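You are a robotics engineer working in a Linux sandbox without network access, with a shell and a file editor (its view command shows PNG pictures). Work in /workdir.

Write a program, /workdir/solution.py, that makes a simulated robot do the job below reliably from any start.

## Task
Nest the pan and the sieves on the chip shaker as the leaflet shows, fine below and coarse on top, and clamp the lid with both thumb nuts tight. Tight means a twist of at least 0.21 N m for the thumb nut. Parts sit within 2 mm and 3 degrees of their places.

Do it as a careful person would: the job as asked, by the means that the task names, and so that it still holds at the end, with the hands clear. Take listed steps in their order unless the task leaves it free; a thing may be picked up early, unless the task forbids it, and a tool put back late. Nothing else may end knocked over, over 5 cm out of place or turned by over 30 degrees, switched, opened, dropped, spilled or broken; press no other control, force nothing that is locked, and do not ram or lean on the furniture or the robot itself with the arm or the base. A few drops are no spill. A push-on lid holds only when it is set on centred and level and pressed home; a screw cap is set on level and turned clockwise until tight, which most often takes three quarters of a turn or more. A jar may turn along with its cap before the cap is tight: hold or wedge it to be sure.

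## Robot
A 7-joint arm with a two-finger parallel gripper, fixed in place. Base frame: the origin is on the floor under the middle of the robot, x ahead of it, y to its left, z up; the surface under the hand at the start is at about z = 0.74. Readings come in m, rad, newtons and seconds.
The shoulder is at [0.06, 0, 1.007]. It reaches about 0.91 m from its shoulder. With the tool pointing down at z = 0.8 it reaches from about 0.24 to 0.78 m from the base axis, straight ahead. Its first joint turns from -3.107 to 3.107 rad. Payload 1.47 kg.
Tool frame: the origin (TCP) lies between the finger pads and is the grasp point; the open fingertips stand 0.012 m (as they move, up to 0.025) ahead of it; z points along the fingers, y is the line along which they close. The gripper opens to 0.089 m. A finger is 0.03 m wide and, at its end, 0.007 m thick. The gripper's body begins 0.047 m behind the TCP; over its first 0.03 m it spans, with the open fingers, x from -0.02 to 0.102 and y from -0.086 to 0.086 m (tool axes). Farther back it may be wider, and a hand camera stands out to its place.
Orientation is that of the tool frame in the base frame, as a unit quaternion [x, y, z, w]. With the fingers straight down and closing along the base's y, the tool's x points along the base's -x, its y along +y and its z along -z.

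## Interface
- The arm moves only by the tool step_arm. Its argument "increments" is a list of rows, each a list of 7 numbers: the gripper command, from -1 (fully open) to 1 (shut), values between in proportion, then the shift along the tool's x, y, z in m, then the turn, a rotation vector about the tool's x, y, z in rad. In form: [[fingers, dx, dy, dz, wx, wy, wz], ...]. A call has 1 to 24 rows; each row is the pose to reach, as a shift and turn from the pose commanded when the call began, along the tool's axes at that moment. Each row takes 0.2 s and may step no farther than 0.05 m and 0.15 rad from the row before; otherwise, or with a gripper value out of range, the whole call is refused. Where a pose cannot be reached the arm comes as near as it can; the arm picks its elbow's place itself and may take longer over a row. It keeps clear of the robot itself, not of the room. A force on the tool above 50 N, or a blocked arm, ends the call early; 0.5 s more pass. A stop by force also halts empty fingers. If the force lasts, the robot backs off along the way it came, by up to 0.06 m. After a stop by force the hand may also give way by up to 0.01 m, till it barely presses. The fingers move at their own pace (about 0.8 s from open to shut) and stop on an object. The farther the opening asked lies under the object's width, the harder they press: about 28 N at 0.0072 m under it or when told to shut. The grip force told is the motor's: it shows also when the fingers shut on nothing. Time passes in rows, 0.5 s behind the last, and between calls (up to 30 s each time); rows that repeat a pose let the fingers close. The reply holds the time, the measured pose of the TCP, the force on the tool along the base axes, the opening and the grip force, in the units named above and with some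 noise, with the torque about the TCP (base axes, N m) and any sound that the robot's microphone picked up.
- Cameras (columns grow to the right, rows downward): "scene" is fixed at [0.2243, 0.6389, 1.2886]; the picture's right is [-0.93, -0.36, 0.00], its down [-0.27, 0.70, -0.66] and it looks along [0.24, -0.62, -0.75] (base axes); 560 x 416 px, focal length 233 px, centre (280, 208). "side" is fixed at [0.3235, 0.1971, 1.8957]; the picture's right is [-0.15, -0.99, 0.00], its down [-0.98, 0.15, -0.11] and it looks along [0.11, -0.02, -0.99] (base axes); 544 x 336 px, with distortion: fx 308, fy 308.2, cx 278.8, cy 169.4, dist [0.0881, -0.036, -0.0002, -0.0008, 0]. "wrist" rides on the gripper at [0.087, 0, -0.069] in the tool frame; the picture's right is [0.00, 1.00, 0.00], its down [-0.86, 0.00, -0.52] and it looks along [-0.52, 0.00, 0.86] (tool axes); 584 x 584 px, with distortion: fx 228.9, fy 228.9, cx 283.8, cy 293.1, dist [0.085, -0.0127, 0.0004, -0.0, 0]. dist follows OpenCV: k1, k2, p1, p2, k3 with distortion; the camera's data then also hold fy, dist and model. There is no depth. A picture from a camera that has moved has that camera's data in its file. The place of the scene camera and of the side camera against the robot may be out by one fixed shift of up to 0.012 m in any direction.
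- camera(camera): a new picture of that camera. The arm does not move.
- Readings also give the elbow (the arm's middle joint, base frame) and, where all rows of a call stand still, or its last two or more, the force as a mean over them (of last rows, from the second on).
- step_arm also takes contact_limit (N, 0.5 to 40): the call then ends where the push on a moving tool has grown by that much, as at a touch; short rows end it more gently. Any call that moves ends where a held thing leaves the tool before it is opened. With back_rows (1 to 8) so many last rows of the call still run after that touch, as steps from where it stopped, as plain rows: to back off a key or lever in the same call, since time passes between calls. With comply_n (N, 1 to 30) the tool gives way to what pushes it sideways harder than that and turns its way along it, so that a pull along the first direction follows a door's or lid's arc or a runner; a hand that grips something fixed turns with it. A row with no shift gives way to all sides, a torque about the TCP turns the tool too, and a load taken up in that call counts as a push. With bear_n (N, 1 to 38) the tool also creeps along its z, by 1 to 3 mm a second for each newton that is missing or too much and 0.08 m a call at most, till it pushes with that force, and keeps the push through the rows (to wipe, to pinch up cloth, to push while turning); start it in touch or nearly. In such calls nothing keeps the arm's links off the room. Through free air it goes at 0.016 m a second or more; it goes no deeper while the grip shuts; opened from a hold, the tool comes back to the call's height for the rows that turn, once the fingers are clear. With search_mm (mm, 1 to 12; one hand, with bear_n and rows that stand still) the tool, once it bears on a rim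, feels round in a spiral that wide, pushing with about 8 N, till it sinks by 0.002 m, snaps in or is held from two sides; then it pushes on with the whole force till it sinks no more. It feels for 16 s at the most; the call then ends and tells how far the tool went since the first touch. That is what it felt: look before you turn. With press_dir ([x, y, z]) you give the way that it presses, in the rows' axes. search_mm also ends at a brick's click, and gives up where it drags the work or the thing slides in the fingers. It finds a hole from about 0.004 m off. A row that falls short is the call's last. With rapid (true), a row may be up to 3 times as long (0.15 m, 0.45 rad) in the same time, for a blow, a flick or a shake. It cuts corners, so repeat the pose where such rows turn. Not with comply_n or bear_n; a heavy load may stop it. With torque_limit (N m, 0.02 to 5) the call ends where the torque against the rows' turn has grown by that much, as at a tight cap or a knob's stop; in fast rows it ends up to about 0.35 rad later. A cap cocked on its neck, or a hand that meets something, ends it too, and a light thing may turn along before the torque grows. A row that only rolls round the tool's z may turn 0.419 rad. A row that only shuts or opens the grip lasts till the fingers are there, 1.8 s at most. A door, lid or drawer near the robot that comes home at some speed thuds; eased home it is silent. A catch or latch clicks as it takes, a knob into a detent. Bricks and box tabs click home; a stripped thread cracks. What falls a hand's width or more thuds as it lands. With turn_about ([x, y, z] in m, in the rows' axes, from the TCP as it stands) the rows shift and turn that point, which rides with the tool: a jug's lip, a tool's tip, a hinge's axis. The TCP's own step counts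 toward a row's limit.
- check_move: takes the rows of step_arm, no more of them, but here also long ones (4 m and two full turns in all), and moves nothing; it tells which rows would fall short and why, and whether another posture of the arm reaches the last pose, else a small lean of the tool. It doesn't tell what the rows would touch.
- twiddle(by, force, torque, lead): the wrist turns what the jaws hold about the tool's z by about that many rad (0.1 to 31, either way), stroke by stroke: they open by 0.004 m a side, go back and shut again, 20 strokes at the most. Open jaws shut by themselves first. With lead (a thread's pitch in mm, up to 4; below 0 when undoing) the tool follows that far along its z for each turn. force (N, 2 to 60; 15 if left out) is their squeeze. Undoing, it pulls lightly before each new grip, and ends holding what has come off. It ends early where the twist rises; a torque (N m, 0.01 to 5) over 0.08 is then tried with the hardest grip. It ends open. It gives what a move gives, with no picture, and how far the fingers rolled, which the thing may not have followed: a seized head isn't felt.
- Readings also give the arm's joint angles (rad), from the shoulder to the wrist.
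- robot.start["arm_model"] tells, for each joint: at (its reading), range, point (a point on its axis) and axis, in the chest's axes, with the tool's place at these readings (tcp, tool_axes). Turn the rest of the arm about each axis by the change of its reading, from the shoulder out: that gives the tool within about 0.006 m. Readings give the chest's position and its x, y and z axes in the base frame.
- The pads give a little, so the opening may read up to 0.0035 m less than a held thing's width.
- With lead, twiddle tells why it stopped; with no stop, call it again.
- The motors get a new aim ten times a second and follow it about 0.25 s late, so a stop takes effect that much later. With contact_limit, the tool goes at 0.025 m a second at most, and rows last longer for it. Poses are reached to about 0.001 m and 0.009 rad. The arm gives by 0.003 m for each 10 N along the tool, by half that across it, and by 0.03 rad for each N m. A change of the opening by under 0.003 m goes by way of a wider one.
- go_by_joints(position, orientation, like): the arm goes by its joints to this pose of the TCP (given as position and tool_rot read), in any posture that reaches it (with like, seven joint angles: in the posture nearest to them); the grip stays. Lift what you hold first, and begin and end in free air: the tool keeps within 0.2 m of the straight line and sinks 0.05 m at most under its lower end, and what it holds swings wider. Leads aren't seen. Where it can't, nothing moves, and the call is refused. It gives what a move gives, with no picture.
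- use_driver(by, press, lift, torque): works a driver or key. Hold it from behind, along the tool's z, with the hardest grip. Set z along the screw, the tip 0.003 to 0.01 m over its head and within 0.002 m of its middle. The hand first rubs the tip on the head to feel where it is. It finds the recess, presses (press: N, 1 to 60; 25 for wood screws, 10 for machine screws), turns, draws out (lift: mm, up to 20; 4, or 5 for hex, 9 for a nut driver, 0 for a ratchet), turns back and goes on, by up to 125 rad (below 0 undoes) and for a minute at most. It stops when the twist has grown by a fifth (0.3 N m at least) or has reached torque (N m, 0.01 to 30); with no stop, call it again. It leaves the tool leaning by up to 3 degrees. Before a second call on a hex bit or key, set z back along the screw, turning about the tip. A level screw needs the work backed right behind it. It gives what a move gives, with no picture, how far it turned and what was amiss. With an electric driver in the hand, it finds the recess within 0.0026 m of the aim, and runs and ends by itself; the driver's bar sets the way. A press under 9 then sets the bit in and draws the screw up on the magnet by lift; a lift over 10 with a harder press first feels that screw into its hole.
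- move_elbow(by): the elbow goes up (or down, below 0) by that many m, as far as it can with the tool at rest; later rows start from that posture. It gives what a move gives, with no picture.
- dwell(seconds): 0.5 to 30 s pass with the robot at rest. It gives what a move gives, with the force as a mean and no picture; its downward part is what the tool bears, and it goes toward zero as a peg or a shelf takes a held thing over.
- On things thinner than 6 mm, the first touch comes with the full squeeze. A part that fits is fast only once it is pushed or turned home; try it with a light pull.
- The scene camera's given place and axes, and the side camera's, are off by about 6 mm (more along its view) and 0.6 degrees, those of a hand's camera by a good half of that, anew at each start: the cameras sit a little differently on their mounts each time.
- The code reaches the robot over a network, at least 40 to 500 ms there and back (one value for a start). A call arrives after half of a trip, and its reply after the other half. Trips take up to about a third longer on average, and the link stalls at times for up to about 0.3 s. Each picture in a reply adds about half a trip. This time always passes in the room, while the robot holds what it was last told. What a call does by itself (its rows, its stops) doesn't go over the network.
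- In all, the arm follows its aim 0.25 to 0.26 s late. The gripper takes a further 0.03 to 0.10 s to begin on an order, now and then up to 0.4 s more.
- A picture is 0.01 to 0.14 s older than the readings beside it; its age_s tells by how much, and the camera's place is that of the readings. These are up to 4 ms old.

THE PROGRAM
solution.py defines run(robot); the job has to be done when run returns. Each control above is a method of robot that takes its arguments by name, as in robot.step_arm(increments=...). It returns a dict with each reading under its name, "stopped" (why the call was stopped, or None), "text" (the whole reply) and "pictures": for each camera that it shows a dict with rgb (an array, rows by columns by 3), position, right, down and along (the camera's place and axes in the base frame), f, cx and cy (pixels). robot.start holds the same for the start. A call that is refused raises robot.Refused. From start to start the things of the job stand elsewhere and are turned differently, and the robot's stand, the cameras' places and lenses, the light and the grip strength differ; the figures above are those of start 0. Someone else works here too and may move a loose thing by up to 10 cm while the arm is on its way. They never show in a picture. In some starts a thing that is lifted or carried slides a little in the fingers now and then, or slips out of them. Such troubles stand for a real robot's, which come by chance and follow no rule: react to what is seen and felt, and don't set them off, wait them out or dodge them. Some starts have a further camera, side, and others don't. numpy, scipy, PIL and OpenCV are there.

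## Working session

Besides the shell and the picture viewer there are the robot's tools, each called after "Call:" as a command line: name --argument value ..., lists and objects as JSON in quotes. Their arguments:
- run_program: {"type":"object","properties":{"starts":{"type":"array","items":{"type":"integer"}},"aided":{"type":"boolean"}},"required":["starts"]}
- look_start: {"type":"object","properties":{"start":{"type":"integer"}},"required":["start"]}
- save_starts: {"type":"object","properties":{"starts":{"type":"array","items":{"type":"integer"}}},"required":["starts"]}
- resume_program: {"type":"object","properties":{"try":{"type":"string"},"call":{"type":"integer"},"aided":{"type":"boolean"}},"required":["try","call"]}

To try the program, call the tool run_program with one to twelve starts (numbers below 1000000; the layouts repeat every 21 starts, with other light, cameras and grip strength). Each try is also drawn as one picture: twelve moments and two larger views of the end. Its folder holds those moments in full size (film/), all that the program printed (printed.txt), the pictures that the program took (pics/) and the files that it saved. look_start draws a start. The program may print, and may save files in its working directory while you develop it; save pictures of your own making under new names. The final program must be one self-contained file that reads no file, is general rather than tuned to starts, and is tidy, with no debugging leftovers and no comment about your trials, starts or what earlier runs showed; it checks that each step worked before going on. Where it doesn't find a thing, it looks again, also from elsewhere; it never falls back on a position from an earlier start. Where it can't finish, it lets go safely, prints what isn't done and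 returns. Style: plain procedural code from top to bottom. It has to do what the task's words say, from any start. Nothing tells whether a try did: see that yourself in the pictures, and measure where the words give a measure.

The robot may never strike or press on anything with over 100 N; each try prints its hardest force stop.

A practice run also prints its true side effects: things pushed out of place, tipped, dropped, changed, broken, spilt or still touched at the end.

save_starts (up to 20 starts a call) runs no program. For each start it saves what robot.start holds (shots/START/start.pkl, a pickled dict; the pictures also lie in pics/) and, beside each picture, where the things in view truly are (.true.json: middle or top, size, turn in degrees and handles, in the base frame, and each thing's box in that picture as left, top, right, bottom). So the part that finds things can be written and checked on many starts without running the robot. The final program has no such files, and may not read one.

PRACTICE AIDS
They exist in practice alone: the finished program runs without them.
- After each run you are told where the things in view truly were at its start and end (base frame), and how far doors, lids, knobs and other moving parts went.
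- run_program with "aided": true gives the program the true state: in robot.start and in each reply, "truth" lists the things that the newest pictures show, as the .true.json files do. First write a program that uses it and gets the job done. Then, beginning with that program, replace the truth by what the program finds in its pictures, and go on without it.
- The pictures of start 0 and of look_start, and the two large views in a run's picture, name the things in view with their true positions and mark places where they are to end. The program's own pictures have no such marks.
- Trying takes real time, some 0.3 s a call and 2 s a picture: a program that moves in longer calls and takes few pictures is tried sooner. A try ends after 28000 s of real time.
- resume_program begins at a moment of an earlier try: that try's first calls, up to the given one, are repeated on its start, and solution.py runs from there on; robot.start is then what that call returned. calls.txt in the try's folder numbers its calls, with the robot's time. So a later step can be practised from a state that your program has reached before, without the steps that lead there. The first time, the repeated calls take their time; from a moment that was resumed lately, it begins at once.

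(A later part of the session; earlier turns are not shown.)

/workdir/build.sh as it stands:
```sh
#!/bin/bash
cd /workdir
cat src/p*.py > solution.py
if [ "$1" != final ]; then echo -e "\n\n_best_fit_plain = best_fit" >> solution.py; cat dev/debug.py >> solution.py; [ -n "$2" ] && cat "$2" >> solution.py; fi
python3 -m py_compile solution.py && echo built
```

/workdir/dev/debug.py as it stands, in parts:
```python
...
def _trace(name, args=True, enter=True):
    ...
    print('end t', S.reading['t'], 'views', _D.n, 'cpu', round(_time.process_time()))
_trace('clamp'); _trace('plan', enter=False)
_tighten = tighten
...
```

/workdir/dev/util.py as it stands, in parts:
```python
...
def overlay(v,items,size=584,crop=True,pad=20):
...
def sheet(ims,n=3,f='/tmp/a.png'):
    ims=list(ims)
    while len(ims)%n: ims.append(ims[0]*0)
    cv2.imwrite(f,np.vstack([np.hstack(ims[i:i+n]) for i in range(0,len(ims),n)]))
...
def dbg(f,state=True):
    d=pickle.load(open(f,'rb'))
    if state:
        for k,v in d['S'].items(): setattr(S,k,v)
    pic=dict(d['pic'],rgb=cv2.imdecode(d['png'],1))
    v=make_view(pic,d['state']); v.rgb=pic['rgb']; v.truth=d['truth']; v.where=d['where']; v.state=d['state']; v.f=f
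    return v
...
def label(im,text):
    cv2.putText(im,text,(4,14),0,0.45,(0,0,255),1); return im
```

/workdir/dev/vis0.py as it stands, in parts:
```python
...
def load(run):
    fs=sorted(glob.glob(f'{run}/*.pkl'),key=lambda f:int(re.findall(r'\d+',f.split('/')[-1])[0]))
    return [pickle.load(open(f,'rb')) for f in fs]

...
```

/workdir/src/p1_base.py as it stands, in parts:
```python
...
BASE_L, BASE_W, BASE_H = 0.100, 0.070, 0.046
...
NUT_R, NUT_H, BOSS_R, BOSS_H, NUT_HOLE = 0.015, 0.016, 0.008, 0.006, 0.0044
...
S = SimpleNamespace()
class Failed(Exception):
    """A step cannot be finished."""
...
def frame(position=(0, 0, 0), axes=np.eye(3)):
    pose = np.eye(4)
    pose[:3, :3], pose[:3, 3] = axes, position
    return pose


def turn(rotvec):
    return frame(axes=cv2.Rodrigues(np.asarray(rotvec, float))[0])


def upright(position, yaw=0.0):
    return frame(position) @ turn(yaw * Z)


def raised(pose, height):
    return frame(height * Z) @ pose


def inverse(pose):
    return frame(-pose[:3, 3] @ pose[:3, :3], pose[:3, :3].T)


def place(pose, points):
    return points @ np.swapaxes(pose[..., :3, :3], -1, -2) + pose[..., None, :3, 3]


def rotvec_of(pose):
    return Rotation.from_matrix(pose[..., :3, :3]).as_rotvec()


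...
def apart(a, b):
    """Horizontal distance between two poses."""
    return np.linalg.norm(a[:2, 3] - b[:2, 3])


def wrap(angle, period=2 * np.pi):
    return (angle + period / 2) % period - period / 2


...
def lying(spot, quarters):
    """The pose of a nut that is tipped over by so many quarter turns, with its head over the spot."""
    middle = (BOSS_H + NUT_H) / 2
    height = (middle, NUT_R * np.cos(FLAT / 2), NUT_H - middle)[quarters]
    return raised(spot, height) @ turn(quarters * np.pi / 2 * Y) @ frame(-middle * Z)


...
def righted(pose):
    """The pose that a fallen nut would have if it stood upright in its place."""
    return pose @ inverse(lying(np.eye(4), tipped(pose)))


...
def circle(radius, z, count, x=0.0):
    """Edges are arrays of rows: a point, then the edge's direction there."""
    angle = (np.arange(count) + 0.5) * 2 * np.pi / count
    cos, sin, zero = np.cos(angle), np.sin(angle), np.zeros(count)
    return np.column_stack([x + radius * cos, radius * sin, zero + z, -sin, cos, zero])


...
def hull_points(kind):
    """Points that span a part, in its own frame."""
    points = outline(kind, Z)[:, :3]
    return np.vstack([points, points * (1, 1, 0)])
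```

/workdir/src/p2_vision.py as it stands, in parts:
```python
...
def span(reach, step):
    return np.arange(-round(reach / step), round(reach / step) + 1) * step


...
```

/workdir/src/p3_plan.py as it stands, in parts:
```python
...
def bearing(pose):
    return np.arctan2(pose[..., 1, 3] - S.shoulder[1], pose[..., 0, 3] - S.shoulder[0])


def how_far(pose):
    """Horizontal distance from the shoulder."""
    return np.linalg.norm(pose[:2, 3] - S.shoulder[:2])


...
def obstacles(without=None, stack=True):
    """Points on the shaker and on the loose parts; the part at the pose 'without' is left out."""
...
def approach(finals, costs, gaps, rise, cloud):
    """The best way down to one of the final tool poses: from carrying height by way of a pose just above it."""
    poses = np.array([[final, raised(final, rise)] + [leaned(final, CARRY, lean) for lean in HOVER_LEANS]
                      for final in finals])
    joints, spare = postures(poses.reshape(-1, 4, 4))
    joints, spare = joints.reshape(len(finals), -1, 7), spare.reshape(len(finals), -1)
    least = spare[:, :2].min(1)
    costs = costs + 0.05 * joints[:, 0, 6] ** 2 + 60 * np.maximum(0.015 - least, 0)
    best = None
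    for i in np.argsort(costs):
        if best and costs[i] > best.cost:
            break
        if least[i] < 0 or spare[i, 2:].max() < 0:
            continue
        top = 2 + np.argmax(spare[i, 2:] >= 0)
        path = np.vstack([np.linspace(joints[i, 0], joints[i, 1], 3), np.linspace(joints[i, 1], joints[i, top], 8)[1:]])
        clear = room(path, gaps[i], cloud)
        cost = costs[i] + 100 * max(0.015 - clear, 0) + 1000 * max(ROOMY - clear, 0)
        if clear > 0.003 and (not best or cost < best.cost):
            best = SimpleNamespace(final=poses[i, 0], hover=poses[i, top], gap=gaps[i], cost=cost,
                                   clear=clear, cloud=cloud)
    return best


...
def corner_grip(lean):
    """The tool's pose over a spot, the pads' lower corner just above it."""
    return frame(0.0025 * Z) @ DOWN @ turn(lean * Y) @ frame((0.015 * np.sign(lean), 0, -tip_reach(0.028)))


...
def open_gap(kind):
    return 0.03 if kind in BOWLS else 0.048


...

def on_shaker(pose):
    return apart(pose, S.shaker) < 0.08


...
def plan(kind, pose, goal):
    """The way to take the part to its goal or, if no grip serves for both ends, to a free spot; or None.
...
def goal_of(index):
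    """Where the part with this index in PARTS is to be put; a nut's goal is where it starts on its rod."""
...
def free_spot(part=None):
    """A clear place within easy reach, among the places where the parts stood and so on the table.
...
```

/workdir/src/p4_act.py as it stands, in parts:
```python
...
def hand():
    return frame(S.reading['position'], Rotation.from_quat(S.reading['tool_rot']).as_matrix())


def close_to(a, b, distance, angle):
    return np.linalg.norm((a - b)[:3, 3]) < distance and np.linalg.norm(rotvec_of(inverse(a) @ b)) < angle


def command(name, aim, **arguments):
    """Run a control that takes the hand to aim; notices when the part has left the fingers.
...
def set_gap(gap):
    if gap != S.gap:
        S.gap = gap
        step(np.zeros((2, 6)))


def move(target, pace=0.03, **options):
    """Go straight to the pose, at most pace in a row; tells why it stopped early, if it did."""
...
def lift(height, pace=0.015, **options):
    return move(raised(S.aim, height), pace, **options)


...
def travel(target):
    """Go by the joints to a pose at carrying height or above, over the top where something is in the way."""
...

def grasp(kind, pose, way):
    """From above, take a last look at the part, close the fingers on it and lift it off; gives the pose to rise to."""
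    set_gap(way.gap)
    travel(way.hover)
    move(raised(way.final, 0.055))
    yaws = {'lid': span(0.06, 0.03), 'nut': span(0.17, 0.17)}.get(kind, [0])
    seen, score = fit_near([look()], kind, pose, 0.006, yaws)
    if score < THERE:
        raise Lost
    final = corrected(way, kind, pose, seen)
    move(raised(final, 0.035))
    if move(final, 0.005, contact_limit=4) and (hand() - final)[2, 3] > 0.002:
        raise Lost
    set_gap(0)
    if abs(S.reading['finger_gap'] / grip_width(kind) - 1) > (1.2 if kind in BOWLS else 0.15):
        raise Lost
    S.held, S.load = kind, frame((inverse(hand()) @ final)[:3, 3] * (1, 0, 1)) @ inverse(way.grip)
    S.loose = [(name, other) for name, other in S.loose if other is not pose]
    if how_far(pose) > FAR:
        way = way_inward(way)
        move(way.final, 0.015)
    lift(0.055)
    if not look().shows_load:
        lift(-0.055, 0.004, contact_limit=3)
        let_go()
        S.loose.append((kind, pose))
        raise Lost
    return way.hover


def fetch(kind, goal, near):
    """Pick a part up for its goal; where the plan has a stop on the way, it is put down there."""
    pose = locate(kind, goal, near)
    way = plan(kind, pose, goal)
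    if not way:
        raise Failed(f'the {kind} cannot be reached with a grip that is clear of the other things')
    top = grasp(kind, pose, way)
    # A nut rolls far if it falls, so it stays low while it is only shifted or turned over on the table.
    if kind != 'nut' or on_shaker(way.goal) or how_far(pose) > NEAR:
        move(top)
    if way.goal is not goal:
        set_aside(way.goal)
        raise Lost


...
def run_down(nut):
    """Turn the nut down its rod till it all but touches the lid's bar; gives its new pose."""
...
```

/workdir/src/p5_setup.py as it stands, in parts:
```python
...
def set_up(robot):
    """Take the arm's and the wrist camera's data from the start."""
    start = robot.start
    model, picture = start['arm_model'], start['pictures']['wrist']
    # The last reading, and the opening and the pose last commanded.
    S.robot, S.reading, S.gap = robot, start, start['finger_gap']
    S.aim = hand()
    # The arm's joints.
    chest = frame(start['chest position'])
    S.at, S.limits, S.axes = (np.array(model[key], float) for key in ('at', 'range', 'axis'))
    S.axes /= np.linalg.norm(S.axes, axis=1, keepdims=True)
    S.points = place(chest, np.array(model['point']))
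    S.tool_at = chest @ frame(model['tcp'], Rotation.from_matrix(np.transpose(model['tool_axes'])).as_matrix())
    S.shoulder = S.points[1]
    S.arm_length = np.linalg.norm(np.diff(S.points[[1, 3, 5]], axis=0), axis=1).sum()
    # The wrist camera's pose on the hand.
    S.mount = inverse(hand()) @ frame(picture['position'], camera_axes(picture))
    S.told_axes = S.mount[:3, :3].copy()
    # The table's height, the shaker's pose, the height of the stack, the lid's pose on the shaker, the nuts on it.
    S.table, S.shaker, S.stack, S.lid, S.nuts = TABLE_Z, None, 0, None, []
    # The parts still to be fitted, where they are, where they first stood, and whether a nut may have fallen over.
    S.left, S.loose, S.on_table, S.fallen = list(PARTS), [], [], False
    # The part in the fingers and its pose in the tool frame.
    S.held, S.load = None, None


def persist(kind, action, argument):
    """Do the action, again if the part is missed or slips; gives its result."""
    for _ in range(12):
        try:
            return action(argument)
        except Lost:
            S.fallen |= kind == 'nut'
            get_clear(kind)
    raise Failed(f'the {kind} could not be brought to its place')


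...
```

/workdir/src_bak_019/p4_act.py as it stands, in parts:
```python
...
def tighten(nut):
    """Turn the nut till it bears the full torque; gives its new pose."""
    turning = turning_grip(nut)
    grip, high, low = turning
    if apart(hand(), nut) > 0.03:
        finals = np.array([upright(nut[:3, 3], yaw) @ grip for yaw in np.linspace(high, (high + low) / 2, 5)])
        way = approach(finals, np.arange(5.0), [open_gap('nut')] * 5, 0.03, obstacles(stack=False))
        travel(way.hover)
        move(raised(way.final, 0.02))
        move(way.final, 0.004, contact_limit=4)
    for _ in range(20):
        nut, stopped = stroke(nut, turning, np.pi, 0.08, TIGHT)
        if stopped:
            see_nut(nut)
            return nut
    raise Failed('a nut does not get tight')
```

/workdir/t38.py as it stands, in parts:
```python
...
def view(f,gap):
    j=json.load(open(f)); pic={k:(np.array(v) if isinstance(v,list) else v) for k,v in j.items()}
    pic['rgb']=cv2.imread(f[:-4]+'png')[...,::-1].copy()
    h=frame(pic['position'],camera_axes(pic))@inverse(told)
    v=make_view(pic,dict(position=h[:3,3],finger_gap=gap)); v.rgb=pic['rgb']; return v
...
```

View /tmp/a.png

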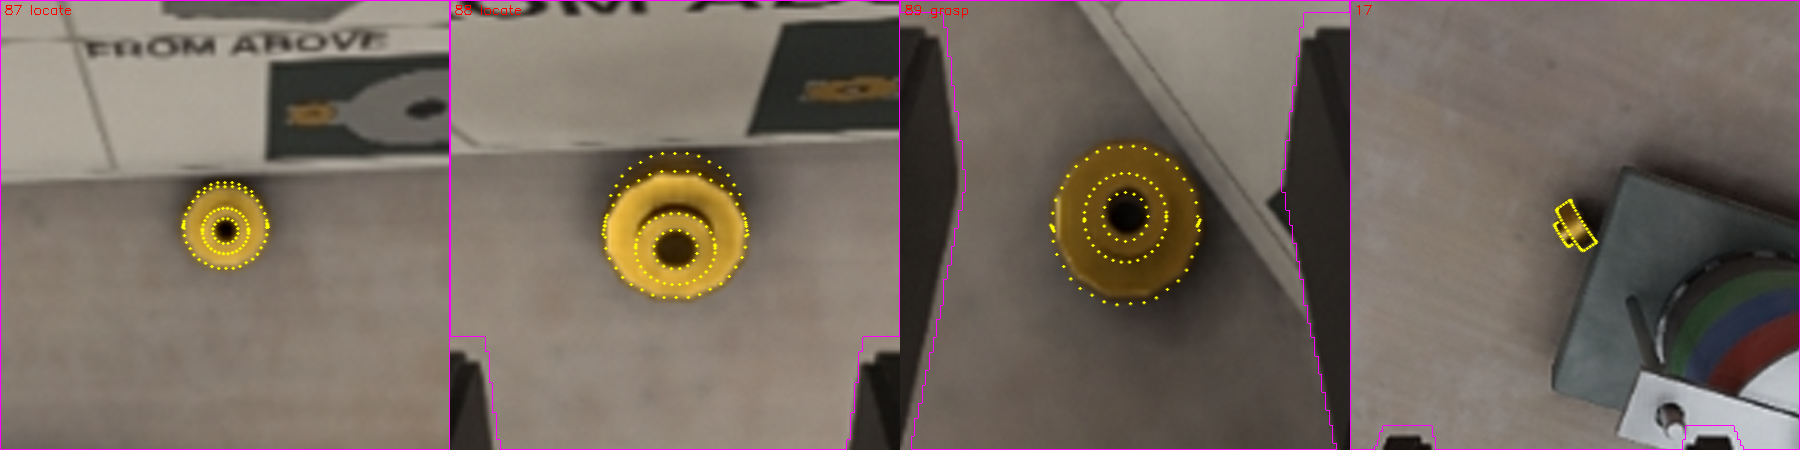

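```bash
cd /workdir; grep -n -B9 -A3 "#125 .*stopped" runs/036_start113/trace.txt | cut -c1-210; grep -n -B6 -A1 "#113 .*stopped" runs/037_start122/trace.txt | cut -c1-210; grep -n "> grasp \[lid" runs/036_start113/trace.txt runs/037_start122/trace.txt | cut -c1-200
python3 - <<'E'
def sub(f,a,b):
    s=open(f).read(); assert s.count(a)==1,(f,a,s.count(a)); open(f,'w').write(s.replace(a,b))
sub('src/p3_plan.py','''    costs = costs + 0.05 * joints[:, 0, 6] ** 2 + 60 * np.maximum(0.015 - least, 0)
''','''    blocked = np.array([sum(close_to(final, pose, 0.02, 0.35) for pose in S.blocked) for final in finals])
    costs = costs + 0.05 * joints[:, 0, 6] ** 2 + 60 * np.maximum(0.015 - least, 0) + 5 * blocked
''')
sub('src/p3_plan.py','''def on_shaker(pose):''','''def way_to_drag(nut):
    """The way down to pinch a nut with the edge of the pads, from a side where there is room; or None."""
    spot, options = righted(nut)[:3, 3], []
    x, y, _ = free_spot(nut)[:3, 3] - spot
    for swerve, back, lean in itertools.product(span(3, 0.2), (0.022, 0.028), (-0.35, -0.2, -0.05, 0.05, 0.2)):
        edge = upright(spot, np.arctan2(y, x) + swerve) @ frame(back * X) @ turn(np.pi * (lean > 0) * Z)
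        options.append((edge @ corner_grip(lean), abs(swerve) + 1200 * back + abs(lean), open_gap('nut')))
    return approach(*map(np.array, zip(*options)), 0.055, obstacles(nut))


def on_shaker(pose):''')
sub('src/p4_act.py','''def close_to(a, b, distance, angle):
    return np.linalg.norm((a - b)[:3, 3]) < distance and np.linalg.norm(rotvec_of(inverse(a) @ b)) < angle


''','')
sub('src/p1_base.py','''def wrap(angle,''','''def close_to(a, b, distance, angle):
    return np.linalg.norm((a - b)[:3, 3]) < distance and np.linalg.norm(rotvec_of(inverse(a) @ b)) < angle


def wrap(angle,''')
sub('src/p4_act.py','''def grasp(kind, pose, way):''','''def descend(final):
    """Lower the open fingers around a part; a way that turns out to be blocked is remembered."""
    move(raised(final, 0.035))
    if move(final, 0.005, contact_limit=4) and (hand() - final)[2, 3] > 0.002:
        S.blocked.append(final)
        raise Lost


def grasp(kind, pose, way):''')
sub('src/p4_act.py','''    move(raised(final, 0.035))
    if move(final, 0.005, contact_limit=4) and (hand() - final)[2, 3] > 0.002:
        raise Lost
    set_gap(0)
''','''    descend(final)
    set_gap(0)
''')
sub('src/p4_act.py','''def fetch(kind, goal, near):''','''def drag_out(nut):
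    """Drag a nut that lies too close to something into the open, where it can be gripped."""
    way = way_to_drag(nut)
    if not way:
        raise Failed('the nut cannot be reached')
    set_gap(way.gap)
    travel(way.hover)
    descend(way.final)
    set_gap(0)
    away = (way.final - righted(nut))[:3, 3] * (1, 1, 0)
    move(frame(0.05 * away / np.linalg.norm(away)) @ raised(way.final, 0.001), 0.005, contact_limit=8)
    set_gap(way.gap)
    lift(0.05)


def fetch(kind, goal, near):''')
sub('src/p4_act.py','''    way = plan(kind, pose, goal)
    if not way:
''','''    way = plan(kind, pose, goal)
    if kind == 'nut' and (not way or any(apart(pose, blocked) < 0.03 for blocked in S.blocked)):
        drag_out(pose)
        raise Lost
    if not way:
''')
sub('src/p5_setup.py','''    # The part in the fingers and its pose in the tool frame.
    S.held, S.load = None, None
''','''    # The part in the fingers, its pose in the tool frame, and the tool poses that something kept the hand from.
    S.held, S.load, S.blocked = None, None, []
''')
sub('src/p5_setup.py','for _ in range(12):','for _ in range(20):')
s=open('dev/debug.py').read()
s=s.replace("_trace('clamp');","_trace('drag_out'); _trace('way_to_drag', enter=False); _trace('clamp');")
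open('dev/debug.py','w').write(s)
E
cat > t57.py <<'E'
# planner check: nuts lying against the shaker's base, in every yaw and way up
exec(open('dev/util.py').read())
rng=np.random.default_rng(0)
tot=[0,0,0]
for run in sorted(glob.glob('runs/037_*')):
    fs=sorted(glob.glob(run+'/v*.pkl')); dbg(fs[-1]); S.blocked=[]; S.held=None; S.left=['nut']
    out=''
    for k in range(8):
        q=[1,1,1,2][k%4]; yaw=rng.uniform(-np.pi,np.pi)
        side=rng.integers(4); n=upright((0,0,0),side*np.pi/2)[:3,0]; t=np.cross(Z,n)
        half,length=(BASE_L,BASE_W) if side%2==0 else (BASE_W,BASE_L)
        P=place(lying(upright((0,0,0),yaw),q),hull_points('nut')[:-len(hull_points('nut'))//2]); P=np.vstack([P,place(lying(upright((0,0,0),yaw),q),circle(BOSS_R,0,12)[:,:3])])
        d=-(P@n).min()+0.001
        pose=S.shaker@lying(upright(n*(half+d)+t*rng.uniform(-1,1)*length,yaw),q)
        S.loose=[('nut',pose)]
        t0=time.time(); way=plan('nut',pose,goal_of(6)); t1=time.time()
        if way: out+=f' ok{way.clear*1000:.0f}'; tot[0]+=1; continue
        way=way_to_drag(pose); t2=time.time()
        if way:
            away=(way.final-righted(pose))[:3,3]*(1,1,0); away/=np.linalg.norm(away)
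            out+=f' drag(c{way.clear*1000:.0f} n{away@S.shaker[:3,:3]@n:.2f} {t1-t0:.0f}+{t2-t1:.0f}s)'; tot[1]+=1
        else: out+=f' NONE(d{d*1000:.0f} out{(S.shaker[:3,:3]@n)@(np.cos(bearing(pose)),np.sin(bearing(pose)),0):.1f} far{how_far(pose):.2f} {t1-t0:.0f}+{t2-t1:.0f}s)'; tot[2]+=1
    print(run[9:],out,flush=True)
print(tot)
E
timeout 570 python3 t57.py
```

```text
263- 201.2 #119     look 34 
264- 201.2 #119     < best_fit  = [<0.4459 0.0430 0.7395 y80.5 t0.0>, 0.8189]
265- 202.7 #120     step 2  <0.4460 0.0426 0.8107 y-9.3 t0.0 v> e [0.1, -0.4, 0.5] F [-0.4, 0.3, 0.5] M [-0.02, -0.02, -0.02] g 0.0476  
266- 205.2 #121     step 9 {'contact_limit': 4} <0.4455 0.0428 0.7757 y-9.3 t0.0 v> e [-0.4, -0.2, 0.5] F [0.2, 0.1, -0.3] M [-0.04, -0.03, -0.04] g 0.0476  
267- 206.7 #122     step 2  <0.4454 0.0428 0.7758 y-9.3 t0.0 v> e [-0.5, -0.2, 0.6] F [-0.4, -0.6, -0.4] M [0.1, -0.01, 0.04] g 0.0253  mean force: [0.12, -0.37, 0.45]
268- 208.4 #123     step 5  <0.4460 0.0429 0.8306 y-9.3 t0.0 v> e [0.1, -0.1, 0.4] F [0.0, 0.4, -1.9] M [-0.01, 0.02, -0.02] g 0.0253  
269- 208.4 #124     look 35 
270- 208.4 #124     < check_fit = [<0.4460 0.0430 0.7938 y-99.4 t1.2>, 0.7885]
271- 208.4 #124     load [-0.0001 -0.0002  0.0368] axis [-0.0182 -0.001  -0.9998] True
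272: 210.9 #125     step 8  <0.4478 0.0413 0.9891 y-9.3 t1.1 v> e [1.6, -1.4, -40.4] F [-0.8, -0.3, 4.5] M [0.01, -0.08, -0.03] g 0.0001 stopped in row 7: the held thing left the tool; th 
273- 210.9 #125    ! grasp Lost()
274- 210.9 #125   ! fetch Lost()
275- 210.9 #125  ! fit_part Lost()
237- 177.1 #108     step 8  <0.4635 0.2998 0.8296 y106.9 t0.2 v> e [0.4, 1.1, -0.4] F [0.8, -0.1, 1.5] M [-0.02, 0.03, 0.0] g 0.048  
238- 177.1 #109     look 32 
239- 177.1 #109     < best_fit  = [<0.4628 0.2991 0.7392 y17.0 t0.0>, 0.7562]
240- 178.3 #110     step 2  <0.4620 0.2999 0.8089 y106.9 t0.2 v> e [-0.8, 0.8, -1.1] F [0.2, -0.6, 0.4] M [0.0, -0.03, -0.03] g 0.048  
241- 180.7 #111     step 9 {'contact_limit': 4} <0.4629 0.2996 0.7747 y106.9 t0.1 v> e [0.1, 0.5, -0.3] F [-0.3, 0.4, 0.7] M [-0.02, -0.01, 0.01] g 0.048  
242- 182.1 #112     step 2  <0.4627 0.2995 0.7746 y106.9 t0.2 v> e [-0.1, 0.4, -0.4] F [-0.1, 0.3, -0.2] M [0.01, -0.06, 0.02] g 0.0255  mean force: [-0.04, 0.08, 0.5]
243: 184.1 #113     step 5  <0.4626 0.2980 0.8308 y106.9 t0.2 v> e [-0.2, -1.1, 0.8] F [-0.5, -0.2, 0.4] M [0.02, -0.01, 0.01] g 0.0001 stopped in row 5: the held thing left the tool; th 
244- 184.1 #113    ! grasp Lost()
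runs/036_start113/trace.txt:234: 175.9 #105    > grasp [lid, <0.4457 0.0413 0.7395 y80.0 t0.0>, way(<0.4457 0.0413 0.7752 y-10.0 t0.0 v> c0.030)]
runs/036_start113/trace.txt:260: 194.9 #116    > grasp [lid, <0.4462 0.0427 0.7395 y80.7 t0.0>, way(<0.4462 0.0427 0.7752 y-9.3 t0.0 v> c0.030)]
runs/036_start113/trace.txt:290: 216.6 #129    > grasp [lid, <0.4472 0.0424 0.7395 y80.5 t0.0>, way(<0.4472 0.0424 0.7752 y-9.5 t0.0 v> c0.030)]
runs/037_start122/trace.txt:235: 173.0 #106    > grasp [lid, <0.4631 0.2987 0.7392 y17.0 t0.0>, way(<0.4631 0.2987 0.7750 y107.0 t0.0 v> c0.030)]
runs/037_start122/trace.txt:261: 189.0 #117    > grasp [lid, <0.4647 0.2975 0.7392 y17.0 t0.0>, way(<0.4647 0.2975 0.7750 y107.0 t0.0 v> c0.030)]
start115  drag(c12 n0.89 7+1s) drag(c9 n1.00 7+1s) drag(c4 n0.96 7+2s) ok4 drag(c6 n0.96 7+2s) NONE(d9 out1.0 far0.75 7+1s) NONE(d16 out1.0 far0.75 8+1s) ok6
start116  drag(c3 n0.18 8+1s) NONE(d14 out0.9 far0.71 7+1s) drag(c14 n0.89 8+1s) NONE(d16 out0.5 far0.68 4+2s) drag(c9 n1.00 8+1s) drag(c7 n1.00 8+1s) drag(c4 n1.00 7+1s) ok5
start117  drag(c4 n1.00 7+1s) drag(c4 n1.00 7+1s) drag(c5 n1.00 8+1s) ok3 drag(c6 n1.00 8+1s) drag(c4 n0.26 7+1s) drag(c7 n1.00 9+1s) ok10
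start118  drag(c9 n0.99 11+1s) drag(c8 n1.00 9+1s) drag(c12 n0.97 8+1s) ok3 drag(c8 n1.00 7+1s) drag(c8 n1.00 7+1s) drag(c14 n0.94 6+1s) drag(c4 n1.00 3+2s)
start119  drag(c6 n1.00 7+1s) drag(c6 n1.00 7+1s) drag(c11 n1.00 7+1s) drag(c9 n1.00 4+1s) drag(c18 n0.90 7+0s) drag(c13 n0.86 8+1s) drag(c13 n0.97 7+1s) ok4
start120  drag(c7 n1.00 7+1s) NONE(d12 out0.9 far0.75 7+1s) drag(c10 n0.91 7+1s) ok5 drag(c6 n1.00 7+1s) NONE(d7 out0.9 far0.72 7+1s) drag(c12 n0.97 8+1s) ok4
start121  NONE(d14 out0.7 far0.76 8+1s) NONE(d12 out0.7 far0.72 8+1s) NONE(d16 out0.8 far0.70 7+1s) drag(c8 n1.00 4+1s) drag(c7 n1.00 7+1s) drag(c3 n1.00 7+1s) NONE(d16 out0.8 far0.68 9+2s) drag(c6 n1.00 5+1s)
start122  drag(c9 n1.00 9+1s) drag(c7 n1.00 8+1s) NONE(d16 out-1.0 far0.42 8+3s) ok7 drag(c8 n0.96 9+1s) drag(c8 n1.00 8+1s) drag(c13 n0.99 7+1s) drag(c9 n0.95 4+1s)
start123  drag(c5 n1.00 8+1s) drag(c5 n1.00 8+1s) drag(c8 n1.00 7+1s) drag(c6 n1.00 4+1s) drag(c5 n1.00 8+2s) drag(c9 n1.00 7+1s) drag(c10 n0.96 8+1s) drag(c4 n1.00 4+1s)
```

```bash
cd /workdir; cat > dev/mkresume.py <<'E'
# usage: mkresume.py view.pkl  -> dev/ex_resume.py : go on with the last nut from that state
import pickle,base64,sys
S=pickle.load(open(sys.argv[1],'rb'))['S']; S['blocked']=[]
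open('dev/ex_resume.py','w').write(f'''
import base64
def set_up(robot):
    vars(S).update(_pickle.loads(base64.b64decode({base64.b64encode(pickle.dumps(S))!r})))
    S.robot, S.reading = robot, robot.start
    S.aim = hand()
def do_job():
    S.nuts.append(run_down(persist('nut', fit_part, 6)))
''')
E
sed -n 225,228p runs/040_start17/calls.txt; sed -n 396,399p runs/040_start20/calls.txt; grep -n "look 87" runs/040_start20/trace.txt | cut -c1-60; python3 dev/mkresume.py runs/040_start17/v046.pkl; ./build.sh dbg dev/ex_resume.py
```

```text
225 375.6 s step_arm
226 377.8 s go_by_joints
227 377.9 s camera
228 387.7 s go_by_joints
396 796.5 s step_arm
397 800.3 s go_by_joints
398 800.7 s camera
399 804.1 s go_by_joints
792: 804.1 #400     look 87 
built
```

Call:
resume_program --try "040_start17" --call 227 --aided true

```text
start 17: the program ran to its end; ended at 540 s after 83 calls; force stops 0; side effects: none; picture: runs/041_start17/film.png
truly, at the start (base frame, m): chip shaker middle [0.567, 0.084, 0.844], turned -86.0 degrees; catch pan middle [0.402, 0.113, 0.761], turned -148.0 degrees; fine sieve middle [0.782, 0.343, 0.761], turned 24.0 degrees; medium sieve middle [0.636, -0.294, 0.761], turned -146.0 degrees; coarse sieve middle [0.726, 0.112, 0.761], turned -66.0 degrees; clamp lid middle [0.463, 0.299, 0.755], turned 17.0 degrees; thumb nut middle [0.702, -0.064, 0.748], turned -18.0 degrees; thumb nut middle [0.486, -0.185, 0.748], turned -66.0 degrees
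truly, at the end (base frame, m): chip shaker middle [0.567, 0.084, 0.844], turned -86.0 degrees; catch pan middle [0.567, 0.084, 0.807], turned -66.0 degrees; fine sieve middle [0.567, 0.084, 0.841], turned 13.0 degrees; medium sieve middle [0.568, 0.084, 0.875], turned -157.0 degrees; coarse sieve middle [0.568, 0.083, 0.909], turned -50.0 degrees; clamp lid middle [0.568, 0.084, 0.945], turned -86.0 degrees; thumb nut middle [0.562, 0.156, 0.944], turned -130.0 degrees; thumb nut middle [0.572, 0.012, 0.944], turned 94.0 degrees; leaflet middle [0.925, 0.03, 0.873], turned -91.0 degrees
Done: the stack is nested and both nuts are tight.
end t 540.2 views 7 cpu 6
```

```bash
cd /workdir; grep -E "look|> drag|> grasp|low|! |heard|way_to_drag|note_parts" runs/041_start17/trace.txt | cut -c1-190 | head -20;  python3 dev/mkresume.py runs/040_start20/v086.pkl; ./build.sh dbg dev/ex_resume.py
```

```text
 380.6 #1       look 0  chip shaker[0.567, 0.084, 0.844]y-86.0t0 catch pan[0.567, 0.084, 0.807]y-66.0t0 fine sieve[0.567, 0.084, 0.841]y13.0t0 medium sieve[0.567, 0.084, 0.875]y-157.0t0 coar
 380.6 #1       < note_parts  = [[nut, <0.6220 0.3009 0.7391 y-10.7 t0.0>]]
 383.1 #3       look 1 
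 383.1 #3       < note_parts  = [[nut, <0.6219 0.3007 0.7391 y-10.3 t0.0>]]
 386.3 #5       look 2  leaflet[0.925, 0.03, 0.873]y-91.0t0
 386.3 #5       < note_parts  = [[nut, <0.6214 0.3009 0.7391 y-13.6 t0.0>]]
 386.3 #5      > grasp [nut, <0.6214 0.3009 0.7391 y-13.6 t0.0>, way(<0.6214 0.3009 0.7679 y16.4 t0.0 v> c0.023)]
 393.8 #10      look 3 
 400.5 #15      look 4  thumb nut[0.622, 0.301, 0.803]y93.0t0
 406.5 #18      look 5  thumb nut[0.562, 0.155, 1.009]y-159.0t0
 408.1 #20     look 6  thumb nut[0.564, 0.156, 0.967]y-159.0t0
built
```

Call:
resume_program --try "040_start20" --call 398 --aided true

```text
start 20: the program ran to its end; ended at 1322 s after 249 calls; force stops 0; side effects: none; picture: runs/042_start20/film.png
truly, at the start (base frame, m): chip shaker middle [0.571, 0.042, 0.844], turned -13.0 degrees; catch pan middle [0.661, -0.213, 0.761], turned 137.0 degrees; fine sieve middle [0.556, 0.241, 0.761], turned -101.0 degrees; medium sieve middle [0.42, -0.18, 0.761], turned 104.0 degrees; coarse sieve middle [0.665, 0.382, 0.761], turned 160.0 degrees; clamp lid middle [0.351, 0.32, 0.755], turned -83.0 degrees; thumb nut middle [0.737, 0.111, 0.748], turned -169.0 degrees; thumb nut middle [0.421, 0.122, 0.748], turned 178.0 degrees
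truly, at the end (base frame, m): chip shaker middle [0.571, 0.042, 0.844], turned -13.0 degrees; catch pan middle [0.571, 0.042, 0.807], turned 124.0 degrees; fine sieve middle [0.571, 0.042, 0.841], turned -146.0 degrees; medium sieve middle [0.572, 0.042, 0.875], turned 138.0 degrees; coarse sieve middle [0.571, 0.042, 0.909], turned 117.0 degrees; clamp lid middle [0.571, 0.042, 0.945], turned -13.0 degrees; thumb nut middle [0.627, -0.192, 0.754], turned -30.0 degrees; thumb nut middle [0.501, 0.059, 0.944], turned 10.0 degrees; leaflet middle [0.897, -0.003, 0.873], turned -88.0 degrees
Done: the stack is nested and both nuts are tight.
end t 1321.4 views 49 cpu 46
```

```bash
cd /workdir; grep -E "> drag|> grasp|> survey|> start_nut|! (grasp|start_nut|bring|set_aside)|heard|way_to_drag|note_parts" runs/042_start20/trace.txt | cut -c1-170 | head -40; grep -m1 "look 0" runs/042_start20/trace.txt | cut -c1-700
```

```text
 797.1 #1       < note_parts  = [[nut, <0.7333 -0.2481 0.7544 y178.7 t0.0 v>]]
 800.8 #3       < note_parts  = [[nut, <0.7317 -0.2484 0.7384 y-5.5 t0.0>]]
 805.5 #5       < note_parts  = [[nut, <0.7327 -0.2472 0.7544 y172.5 t0.0 v>]]
 805.5 #5      > grasp [nut, <0.7327 -0.2472 0.7544 y172.5 t0.0 v>, way(<0.7198 -0.2526 0.7662 y22.5 t60.2 v> c0.011)]
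 832.0 #17      go_b 0  <0.6828 -0.1182 0.9797 y60.5 t10.7 v> e [47.4, 57.5, -48.7] F [0.3, 2.5, 0.5] M [-0.27, 0.07, 0.03] g 0.0001 the held thing left the tool; the com
 832.0 #17     ! set_aside Lost()
 838.2 #21      < note_parts  = [[nut, <0.7079 -0.2418 0.7544 y-177.1 t0.0 v>]]
 841.9 #23      < note_parts  = [[nut, <0.7083 -0.2421 0.7384 y8.7 t0.0>]]
 846.5 #25      < note_parts  = [[nut, <0.7083 -0.2412 0.7544 y161.5 t0.0 v>]]
 846.5 #25     > grasp [nut, <0.7083 -0.2412 0.7544 y161.5 t0.0 v>, way(<0.6950 -0.2367 0.7662 y-18.5 t60.2 v> c0.011)]
 866.1 #34     ! grasp Lost()
 873.7 #38      < note_parts  = [[nut, <0.7108 -0.2415 0.7384 y1.6 t0.0>]]
 878.4 #40      < note_parts  = [[nut, <0.7088 -0.2404 0.7544 y159.3 t0.0 v>]]
 878.4 #40     > grasp [nut, <0.7088 -0.2404 0.7544 y159.3 t0.0 v>, way(<0.6957 -0.2354 0.7662 y-20.7 t60.2 v> c0.011)]
 922.4 #60      < note_parts  = [[nut, <0.6172 0.1765 0.7529 y-39.6 t90.0>]]
 927.2 #62      < note_parts  = [[nut, <0.6351 0.1618 0.7529 y138.4 t90.0>]]
 930.5 #64      < note_parts  = [[nut, <0.6337 0.1611 0.7529 y138.1 t90.0>]]
 930.5 #64     > grasp [nut, <0.6337 0.1611 0.7529 y138.1 t90.0>, way(<0.6151 0.1778 0.7662 y-41.9 t60.2 v> c0.011)]
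 951.8 #73     ! set_aside Lost()
 958.2 #77      < note_parts  = [[nut, <0.6216 0.2107 0.7384 y10.4 t0.0>]]
 961.6 #79      < note_parts  = [[nut, <0.6215 0.2112 0.7384 y8.1 t0.0>]]
 965.8 #81      < note_parts  = [[nut, <0.6210 0.2109 0.7384 y4.1 t0.0>]]
 965.8 #81     > grasp [nut, <0.6210 0.2109 0.7384 y4.1 t0.0>, way(<0.6210 0.2109 0.7671 y34.1 t0.0 v> c0.023)]
 985.5 #91     step 8  <0.6197 0.2123 1.0277 y34.1 t0.2 v> e [-1.3, 1.4, -0.7] F [-0.1, 0.2, -0.8] M [0.0, 0.02, -0.03] g 0.0001  heard: thud
 988.6 #94      < note_parts  = [[nut, <0.6659 0.1668 0.7544 y-175.9 t0.0 v>]]
 991.9 #96      < note_parts  = [[nut, <0.6663 0.1670 0.7544 y175.9 t0.0 v>]]
 996.3 #98      < note_parts  = [[nut, <0.6653 0.1666 0.7544 y178.4 t0.0 v>]]
 996.3 #98     > grasp [nut, <0.6653 0.1666 0.7544 y178.4 t0.0 v>, way(<0.6586 0.1789 0.7662 y-61.6 t60.2 v> c0.011)]
1036.5 #116     < note_parts  = [[nut, <0.5653 0.2636 0.7529 y131.2 t90.0>]]
1036.5 #116    > grasp [nut, <0.5653 0.2636 0.7529 y131.2 t90.0>, way(<0.5488 0.2825 0.7662 y-48.8 t60.2 v> c0.011)]
1059.7 #125    ! set_aside Lost()
1067.7 #130     < note_parts  = [[nut, <0.5618 0.2442 0.7544 y179.8 t0.0 v>]]
1070.8 #132     < note_parts  = [[nut, <0.5639 0.2449 0.7384 y-5.1 t0.0>]]
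1075.0 #134     < note_parts  = [[nut, <0.5620 0.2440 0.7544 y173.0 t0.0 v>]]
1075.0 #134    > grasp [nut, <0.5620 0.2440 0.7544 y173.0 t0.0 v>, way(<0.5491 0.2385 0.7662 y23.0 t60.2 v> c0.011)]
1118.7 #154     < note_parts  = [[nut, <0.5674 0.2640 0.7529 y138.8 t90.0>]]
1118.7 #154    > grasp [nut, <0.5674 0.2640 0.7529 y138.8 t90.0>, way(<0.5486 0.2805 0.7662 y-41.2 t60.2 v> c0.011)]
1154.8 #172     < note_parts  = [[nut, <0.5760 0.2670 0.7384 y-16.4 t0.0>]]
1158.9 #174     < note_parts  = [[nut, <0.5750 0.2668 0.7384 y8.9 t0.0>]]
1158.9 #174    > grasp [nut, <0.5750 0.2668 0.7384 y8.9 t0.0>, way(<0.5750 0.2668 0.7671 y38.9 t0.0 v> c0.023)]
 797.1 #1       look 0  chip shaker[0.571, 0.042, 0.844]y-13.0t0 catch pan[0.571, 0.042, 0.807]y124.0t0 fine sieve[0.571, 0.042, 0.841]y-146.0t0 medium sieve[0.572, 0.042, 0.875]y138.0t0 coarse sieve[0.571, 0.042, 0.909]y117.0t0 clamp lid[0.571, 0.042, 0.945]y-13.0t0 thumb nut[0.733, -0.248, 0.748]y-141.0t180 thumb nut[0.628, 0.167, 0.754]y-131.0t90 leaflet[0.897, -0.003, 0.873]y-88.0t0
```

```bash
cd /workdir; for c in 17 34 73 125; do grep -B11 -m1 -E "#$c +! " runs/042_start20/trace.txt | grep -vE "best_fit|check_fit" | cut -c1-235; echo; done; cat > t58.py <<'E'
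exec(open('dev/util.py').read())
ims=[]
for f in sorted(glob.glob('runs/042_start20/v*.pkl')):
    v=dbg(f)
    if S.held: 
        ims.append(label(overlay(v,[('nut',v.hand@S.load)],size=300,pad=25),f'{f[-7:-4]} {v.where[-3]} g{v.state["finger_gap"]}'))
sheet(ims[:15],5)
E
python3 t58.py
```

```text
 819.2 #11      step 2  <0.7201 -0.2527 0.8008 y21.6 t60.1 v> e [-0.3, -0.2, -0.4] F [-0.4, -0.4, 0.2] M [0.01, -0.05, 0.02] g 0.0477  
 822.0 #12      step 9 {'contact_limit': 4} <0.7209 -0.2525 0.7656 y21.7 t60.1 v> e [0.5, 0.0, -0.6] F [-0.5, 1.8, -0.1] M [-0.02, -0.01, 0.01] g 0.0477  
 823.7 #13      step 2  <0.7208 -0.2525 0.7657 y21.6 t60.2 v> e [0.4, 0.0, -0.5] F [0.1, -0.2, 0.1] M [-0.01, -0.03, -0.04] g 0.029  mean force: [-0.08, -0.16, -0.02]
 825.6 #14      step 5  <0.7201 -0.2529 0.8216 y21.7 t60.1 v> e [-0.3, -0.4, 0.4] F [-0.3, -0.5, -1.0] M [0.03, -0.02, 0.01] g 0.029  
 825.6 #15      look 4  thumb nut[0.732, -0.249, 0.804]y-141.0t180
 825.6 #15      load [-0.003  -0.      0.0175] axis [-0.8674  0.      0.4976] True
 825.6 #15     < grasp  = <0.7198 -0.2526 1.0284 y22.5 t60.2 v>
 828.9 #16     step 8  <0.7182 -0.2531 1.0270 y22.4 t60.1 v> e [-1.6, -0.5, -1.4] F [0.3, -0.1, -0.4] M [-0.01, 0.01, 0.0] g 0.029  
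 828.9 #16     > set_aside [<0.6297 -0.1855 0.7529 y0.0 t90.0>]
 832.0 #17      go_b 0  <0.6828 -0.1182 0.9797 y60.5 t10.7 v> e [47.4, 57.5, -48.7] F [0.3, 2.5, 0.5] M [-0.27, 0.07, 0.03] g 0.0001 the held thing left the tool; the commanded pose i heard: thud
 832.0 #17     ! set_aside Lost()

 846.5 #25     > grasp [nut, <0.7083 -0.2412 0.7544 y161.5 t0.0 v>, way(<0.6950 -0.2367 0.7662 y-18.5 t60.2 v> c0.011)]
 850.2 #26      step 4  <0.7081 -0.2411 0.8673 y-27.3 t0.2 v> e [0.2, 0.7, 0.2] F [0.1, 0.1, -0.9] M [0.04, 0.03, -0.01] g 0.0476  
 852.5 #27      step 7  <0.7081 -0.2400 1.0276 y-27.2 t9.2 v> e [0.2, 1.8, -0.8] F [0.0, 0.7, 0.0] M [-0.02, 0.01, -0.05] g 0.0476  
 855.4 #28      go_b 0  <0.6951 -0.2373 1.0283 y-18.4 t60.2 v> e [0.1, -0.6, -0.1] F [0.3, 0.3, 0.4] M [-0.04, 0.02, -0.02] g 0.0476  
 857.9 #29      step 8  <0.6946 -0.2384 0.8177 y-18.4 t60.2 v> e [-0.4, -1.7, -3.5] F [-0.3, 0.2, 0.7] M [0.0, 0.02, -0.01] g 0.0476  
 857.9 #30      look 8 
 859.9 #31      step 2  <0.6978 -0.2352 0.8024 y-22.9 t59.9 v> e [0.8, 1.2, 1.2] F [0.1, 0.2, 0.0] M [0.01, -0.03, 0.03] g 0.0476  
 862.5 #32      step 9 {'contact_limit': 4} <0.6969 -0.2348 0.7695 y-22.9 t60.0 v> e [-0.1, 1.6, 3.3] F [-0.5, -0.1, 0.0] M [0.01, 0.0, 0.01] g 0.0476  
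 864.2 #33      step 2  <0.6968 -0.2349 0.7698 y-22.9 t60.0 v> e [-0.2, -0.1, 0.3] F [-1.1, -0.4, 1.3] M [0.0, -0.03, 0.05] g 0.0288  mean force: [-0.29, -0.19, 0.07]
 866.1 #34      step 5  <0.6973 -0.2354 0.8252 y-22.8 t59.9 v> e [0.3, -0.6, 0.7] F [-0.4, 0.2, 0.5] M [-0.04, 0.0, 0.01] g 0.0119  
 866.1 #34     ! grasp Lost()

 940.4 #68      step 2  <0.6143 0.1793 0.8013 y-41.1 t60.0 v> e [-2.0, 1.2, 0.1] F [-0.6, 0.1, -0.5] M [0.03, 0.0, -0.04] g 0.0482  
 943.2 #69      step 9 {'contact_limit': 4} <0.6175 0.1770 0.7661 y-41.2 t60.4 v> e [1.2, -1.1, -0.1] F [0.6, 0.8, 0.1] M [-0.01, 0.0, -0.01] g 0.0482  
 944.9 #70      step 2  <0.6175 0.1770 0.7662 y-41.2 t60.4 v> e [1.2, -1.1, 0.0] F [-0.6, 0.1, 0.0] M [0.01, 0.0, -0.03] g 0.0287  mean force: [0.01, 0.03, -0.01]
 946.8 #71      step 5  <0.6173 0.1772 0.8199 y-41.2 t60.4 v> e [1.0, -0.9, -1.3] F [-0.1, -0.6, -0.8] M [0.03, -0.01, -0.01] g 0.0287  
 946.8 #72      look 18  thumb nut[0.628, 0.168, 0.809]y-131.0t90
 946.8 #72      load [0.0001 0.     0.0269] axis [-0.4976  0.     -0.8674] True
 946.8 #72     < grasp  = <0.6151 0.1778 1.0284 y-41.9 t60.2 v>
 946.8 #72     > set_aside [<0.5751 0.2653 0.7384 y0.0 t0.0>]
 951.8 #73      step 21  <0.5964 0.2371 0.8179 y28.5 t23.9 v> e [16.7, -40.7, 1.2] F [-0.7, -1.3, 0.5] M [0.01, -0.02, -0.01] g 0.0 stopped in row 14: the held thing left the tool; t 
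 951.8 #73     ! set_aside Lost()

1046.6 #120     step 2  <0.5507 0.2832 0.8020 y-49.9 t60.2 v> e [0.3, 0.0, 0.8] F [0.5, 0.1, -0.7] M [0.01, -0.06, 0.01] g 0.0482  
1049.3 #121     step 9 {'contact_limit': 4} <0.5504 0.2835 0.7661 y-49.9 t60.2 v> e [0.0, 0.3, -0.1] F [0.5, -0.5, 0.7] M [-0.02, 0.0, 0.03] g 0.0482  
1051.0 #122     step 2  <0.5504 0.2834 0.7663 y-49.9 t60.2 v> e [0.0, 0.2, 0.1] F [0.1, -0.4, 0.3] M [-0.01, -0.03, 0.02] g 0.029  mean force: [-0.02, -0.18, 0.28]
1052.9 #123     step 5  <0.5502 0.2827 0.8211 y-49.9 t60.2 v> e [-0.2, -0.5, -0.1] F [-1.1, 0.0, -0.9] M [-0.01, 0.0, 0.0] g 0.029  
1052.9 #124     look 32  thumb nut[0.561, 0.27, 0.809]y-139.0t90
1052.9 #124     load [0.0009 0.     0.0285] axis [-0.4976 -0.     -0.8674] True
1052.9 #124    < grasp  = <0.5488 0.2825 1.0284 y-48.8 t60.2 v>
1052.9 #124    > set_aside [<0.5751 0.2653 0.7384 y0.0 t0.0>]
1059.7 #125     step 22  <0.5789 0.2773 0.8195 y69.7 t29.7 v> e [-0.8, -0.6, 1.0] F [-0.2, -0.1, 0.2] M [0.0, 0.04, 0.03] g 0.0001 stopped in row 22: the held thing left the tool; t 
1059.7 #125    ! set_aside Lost()
```

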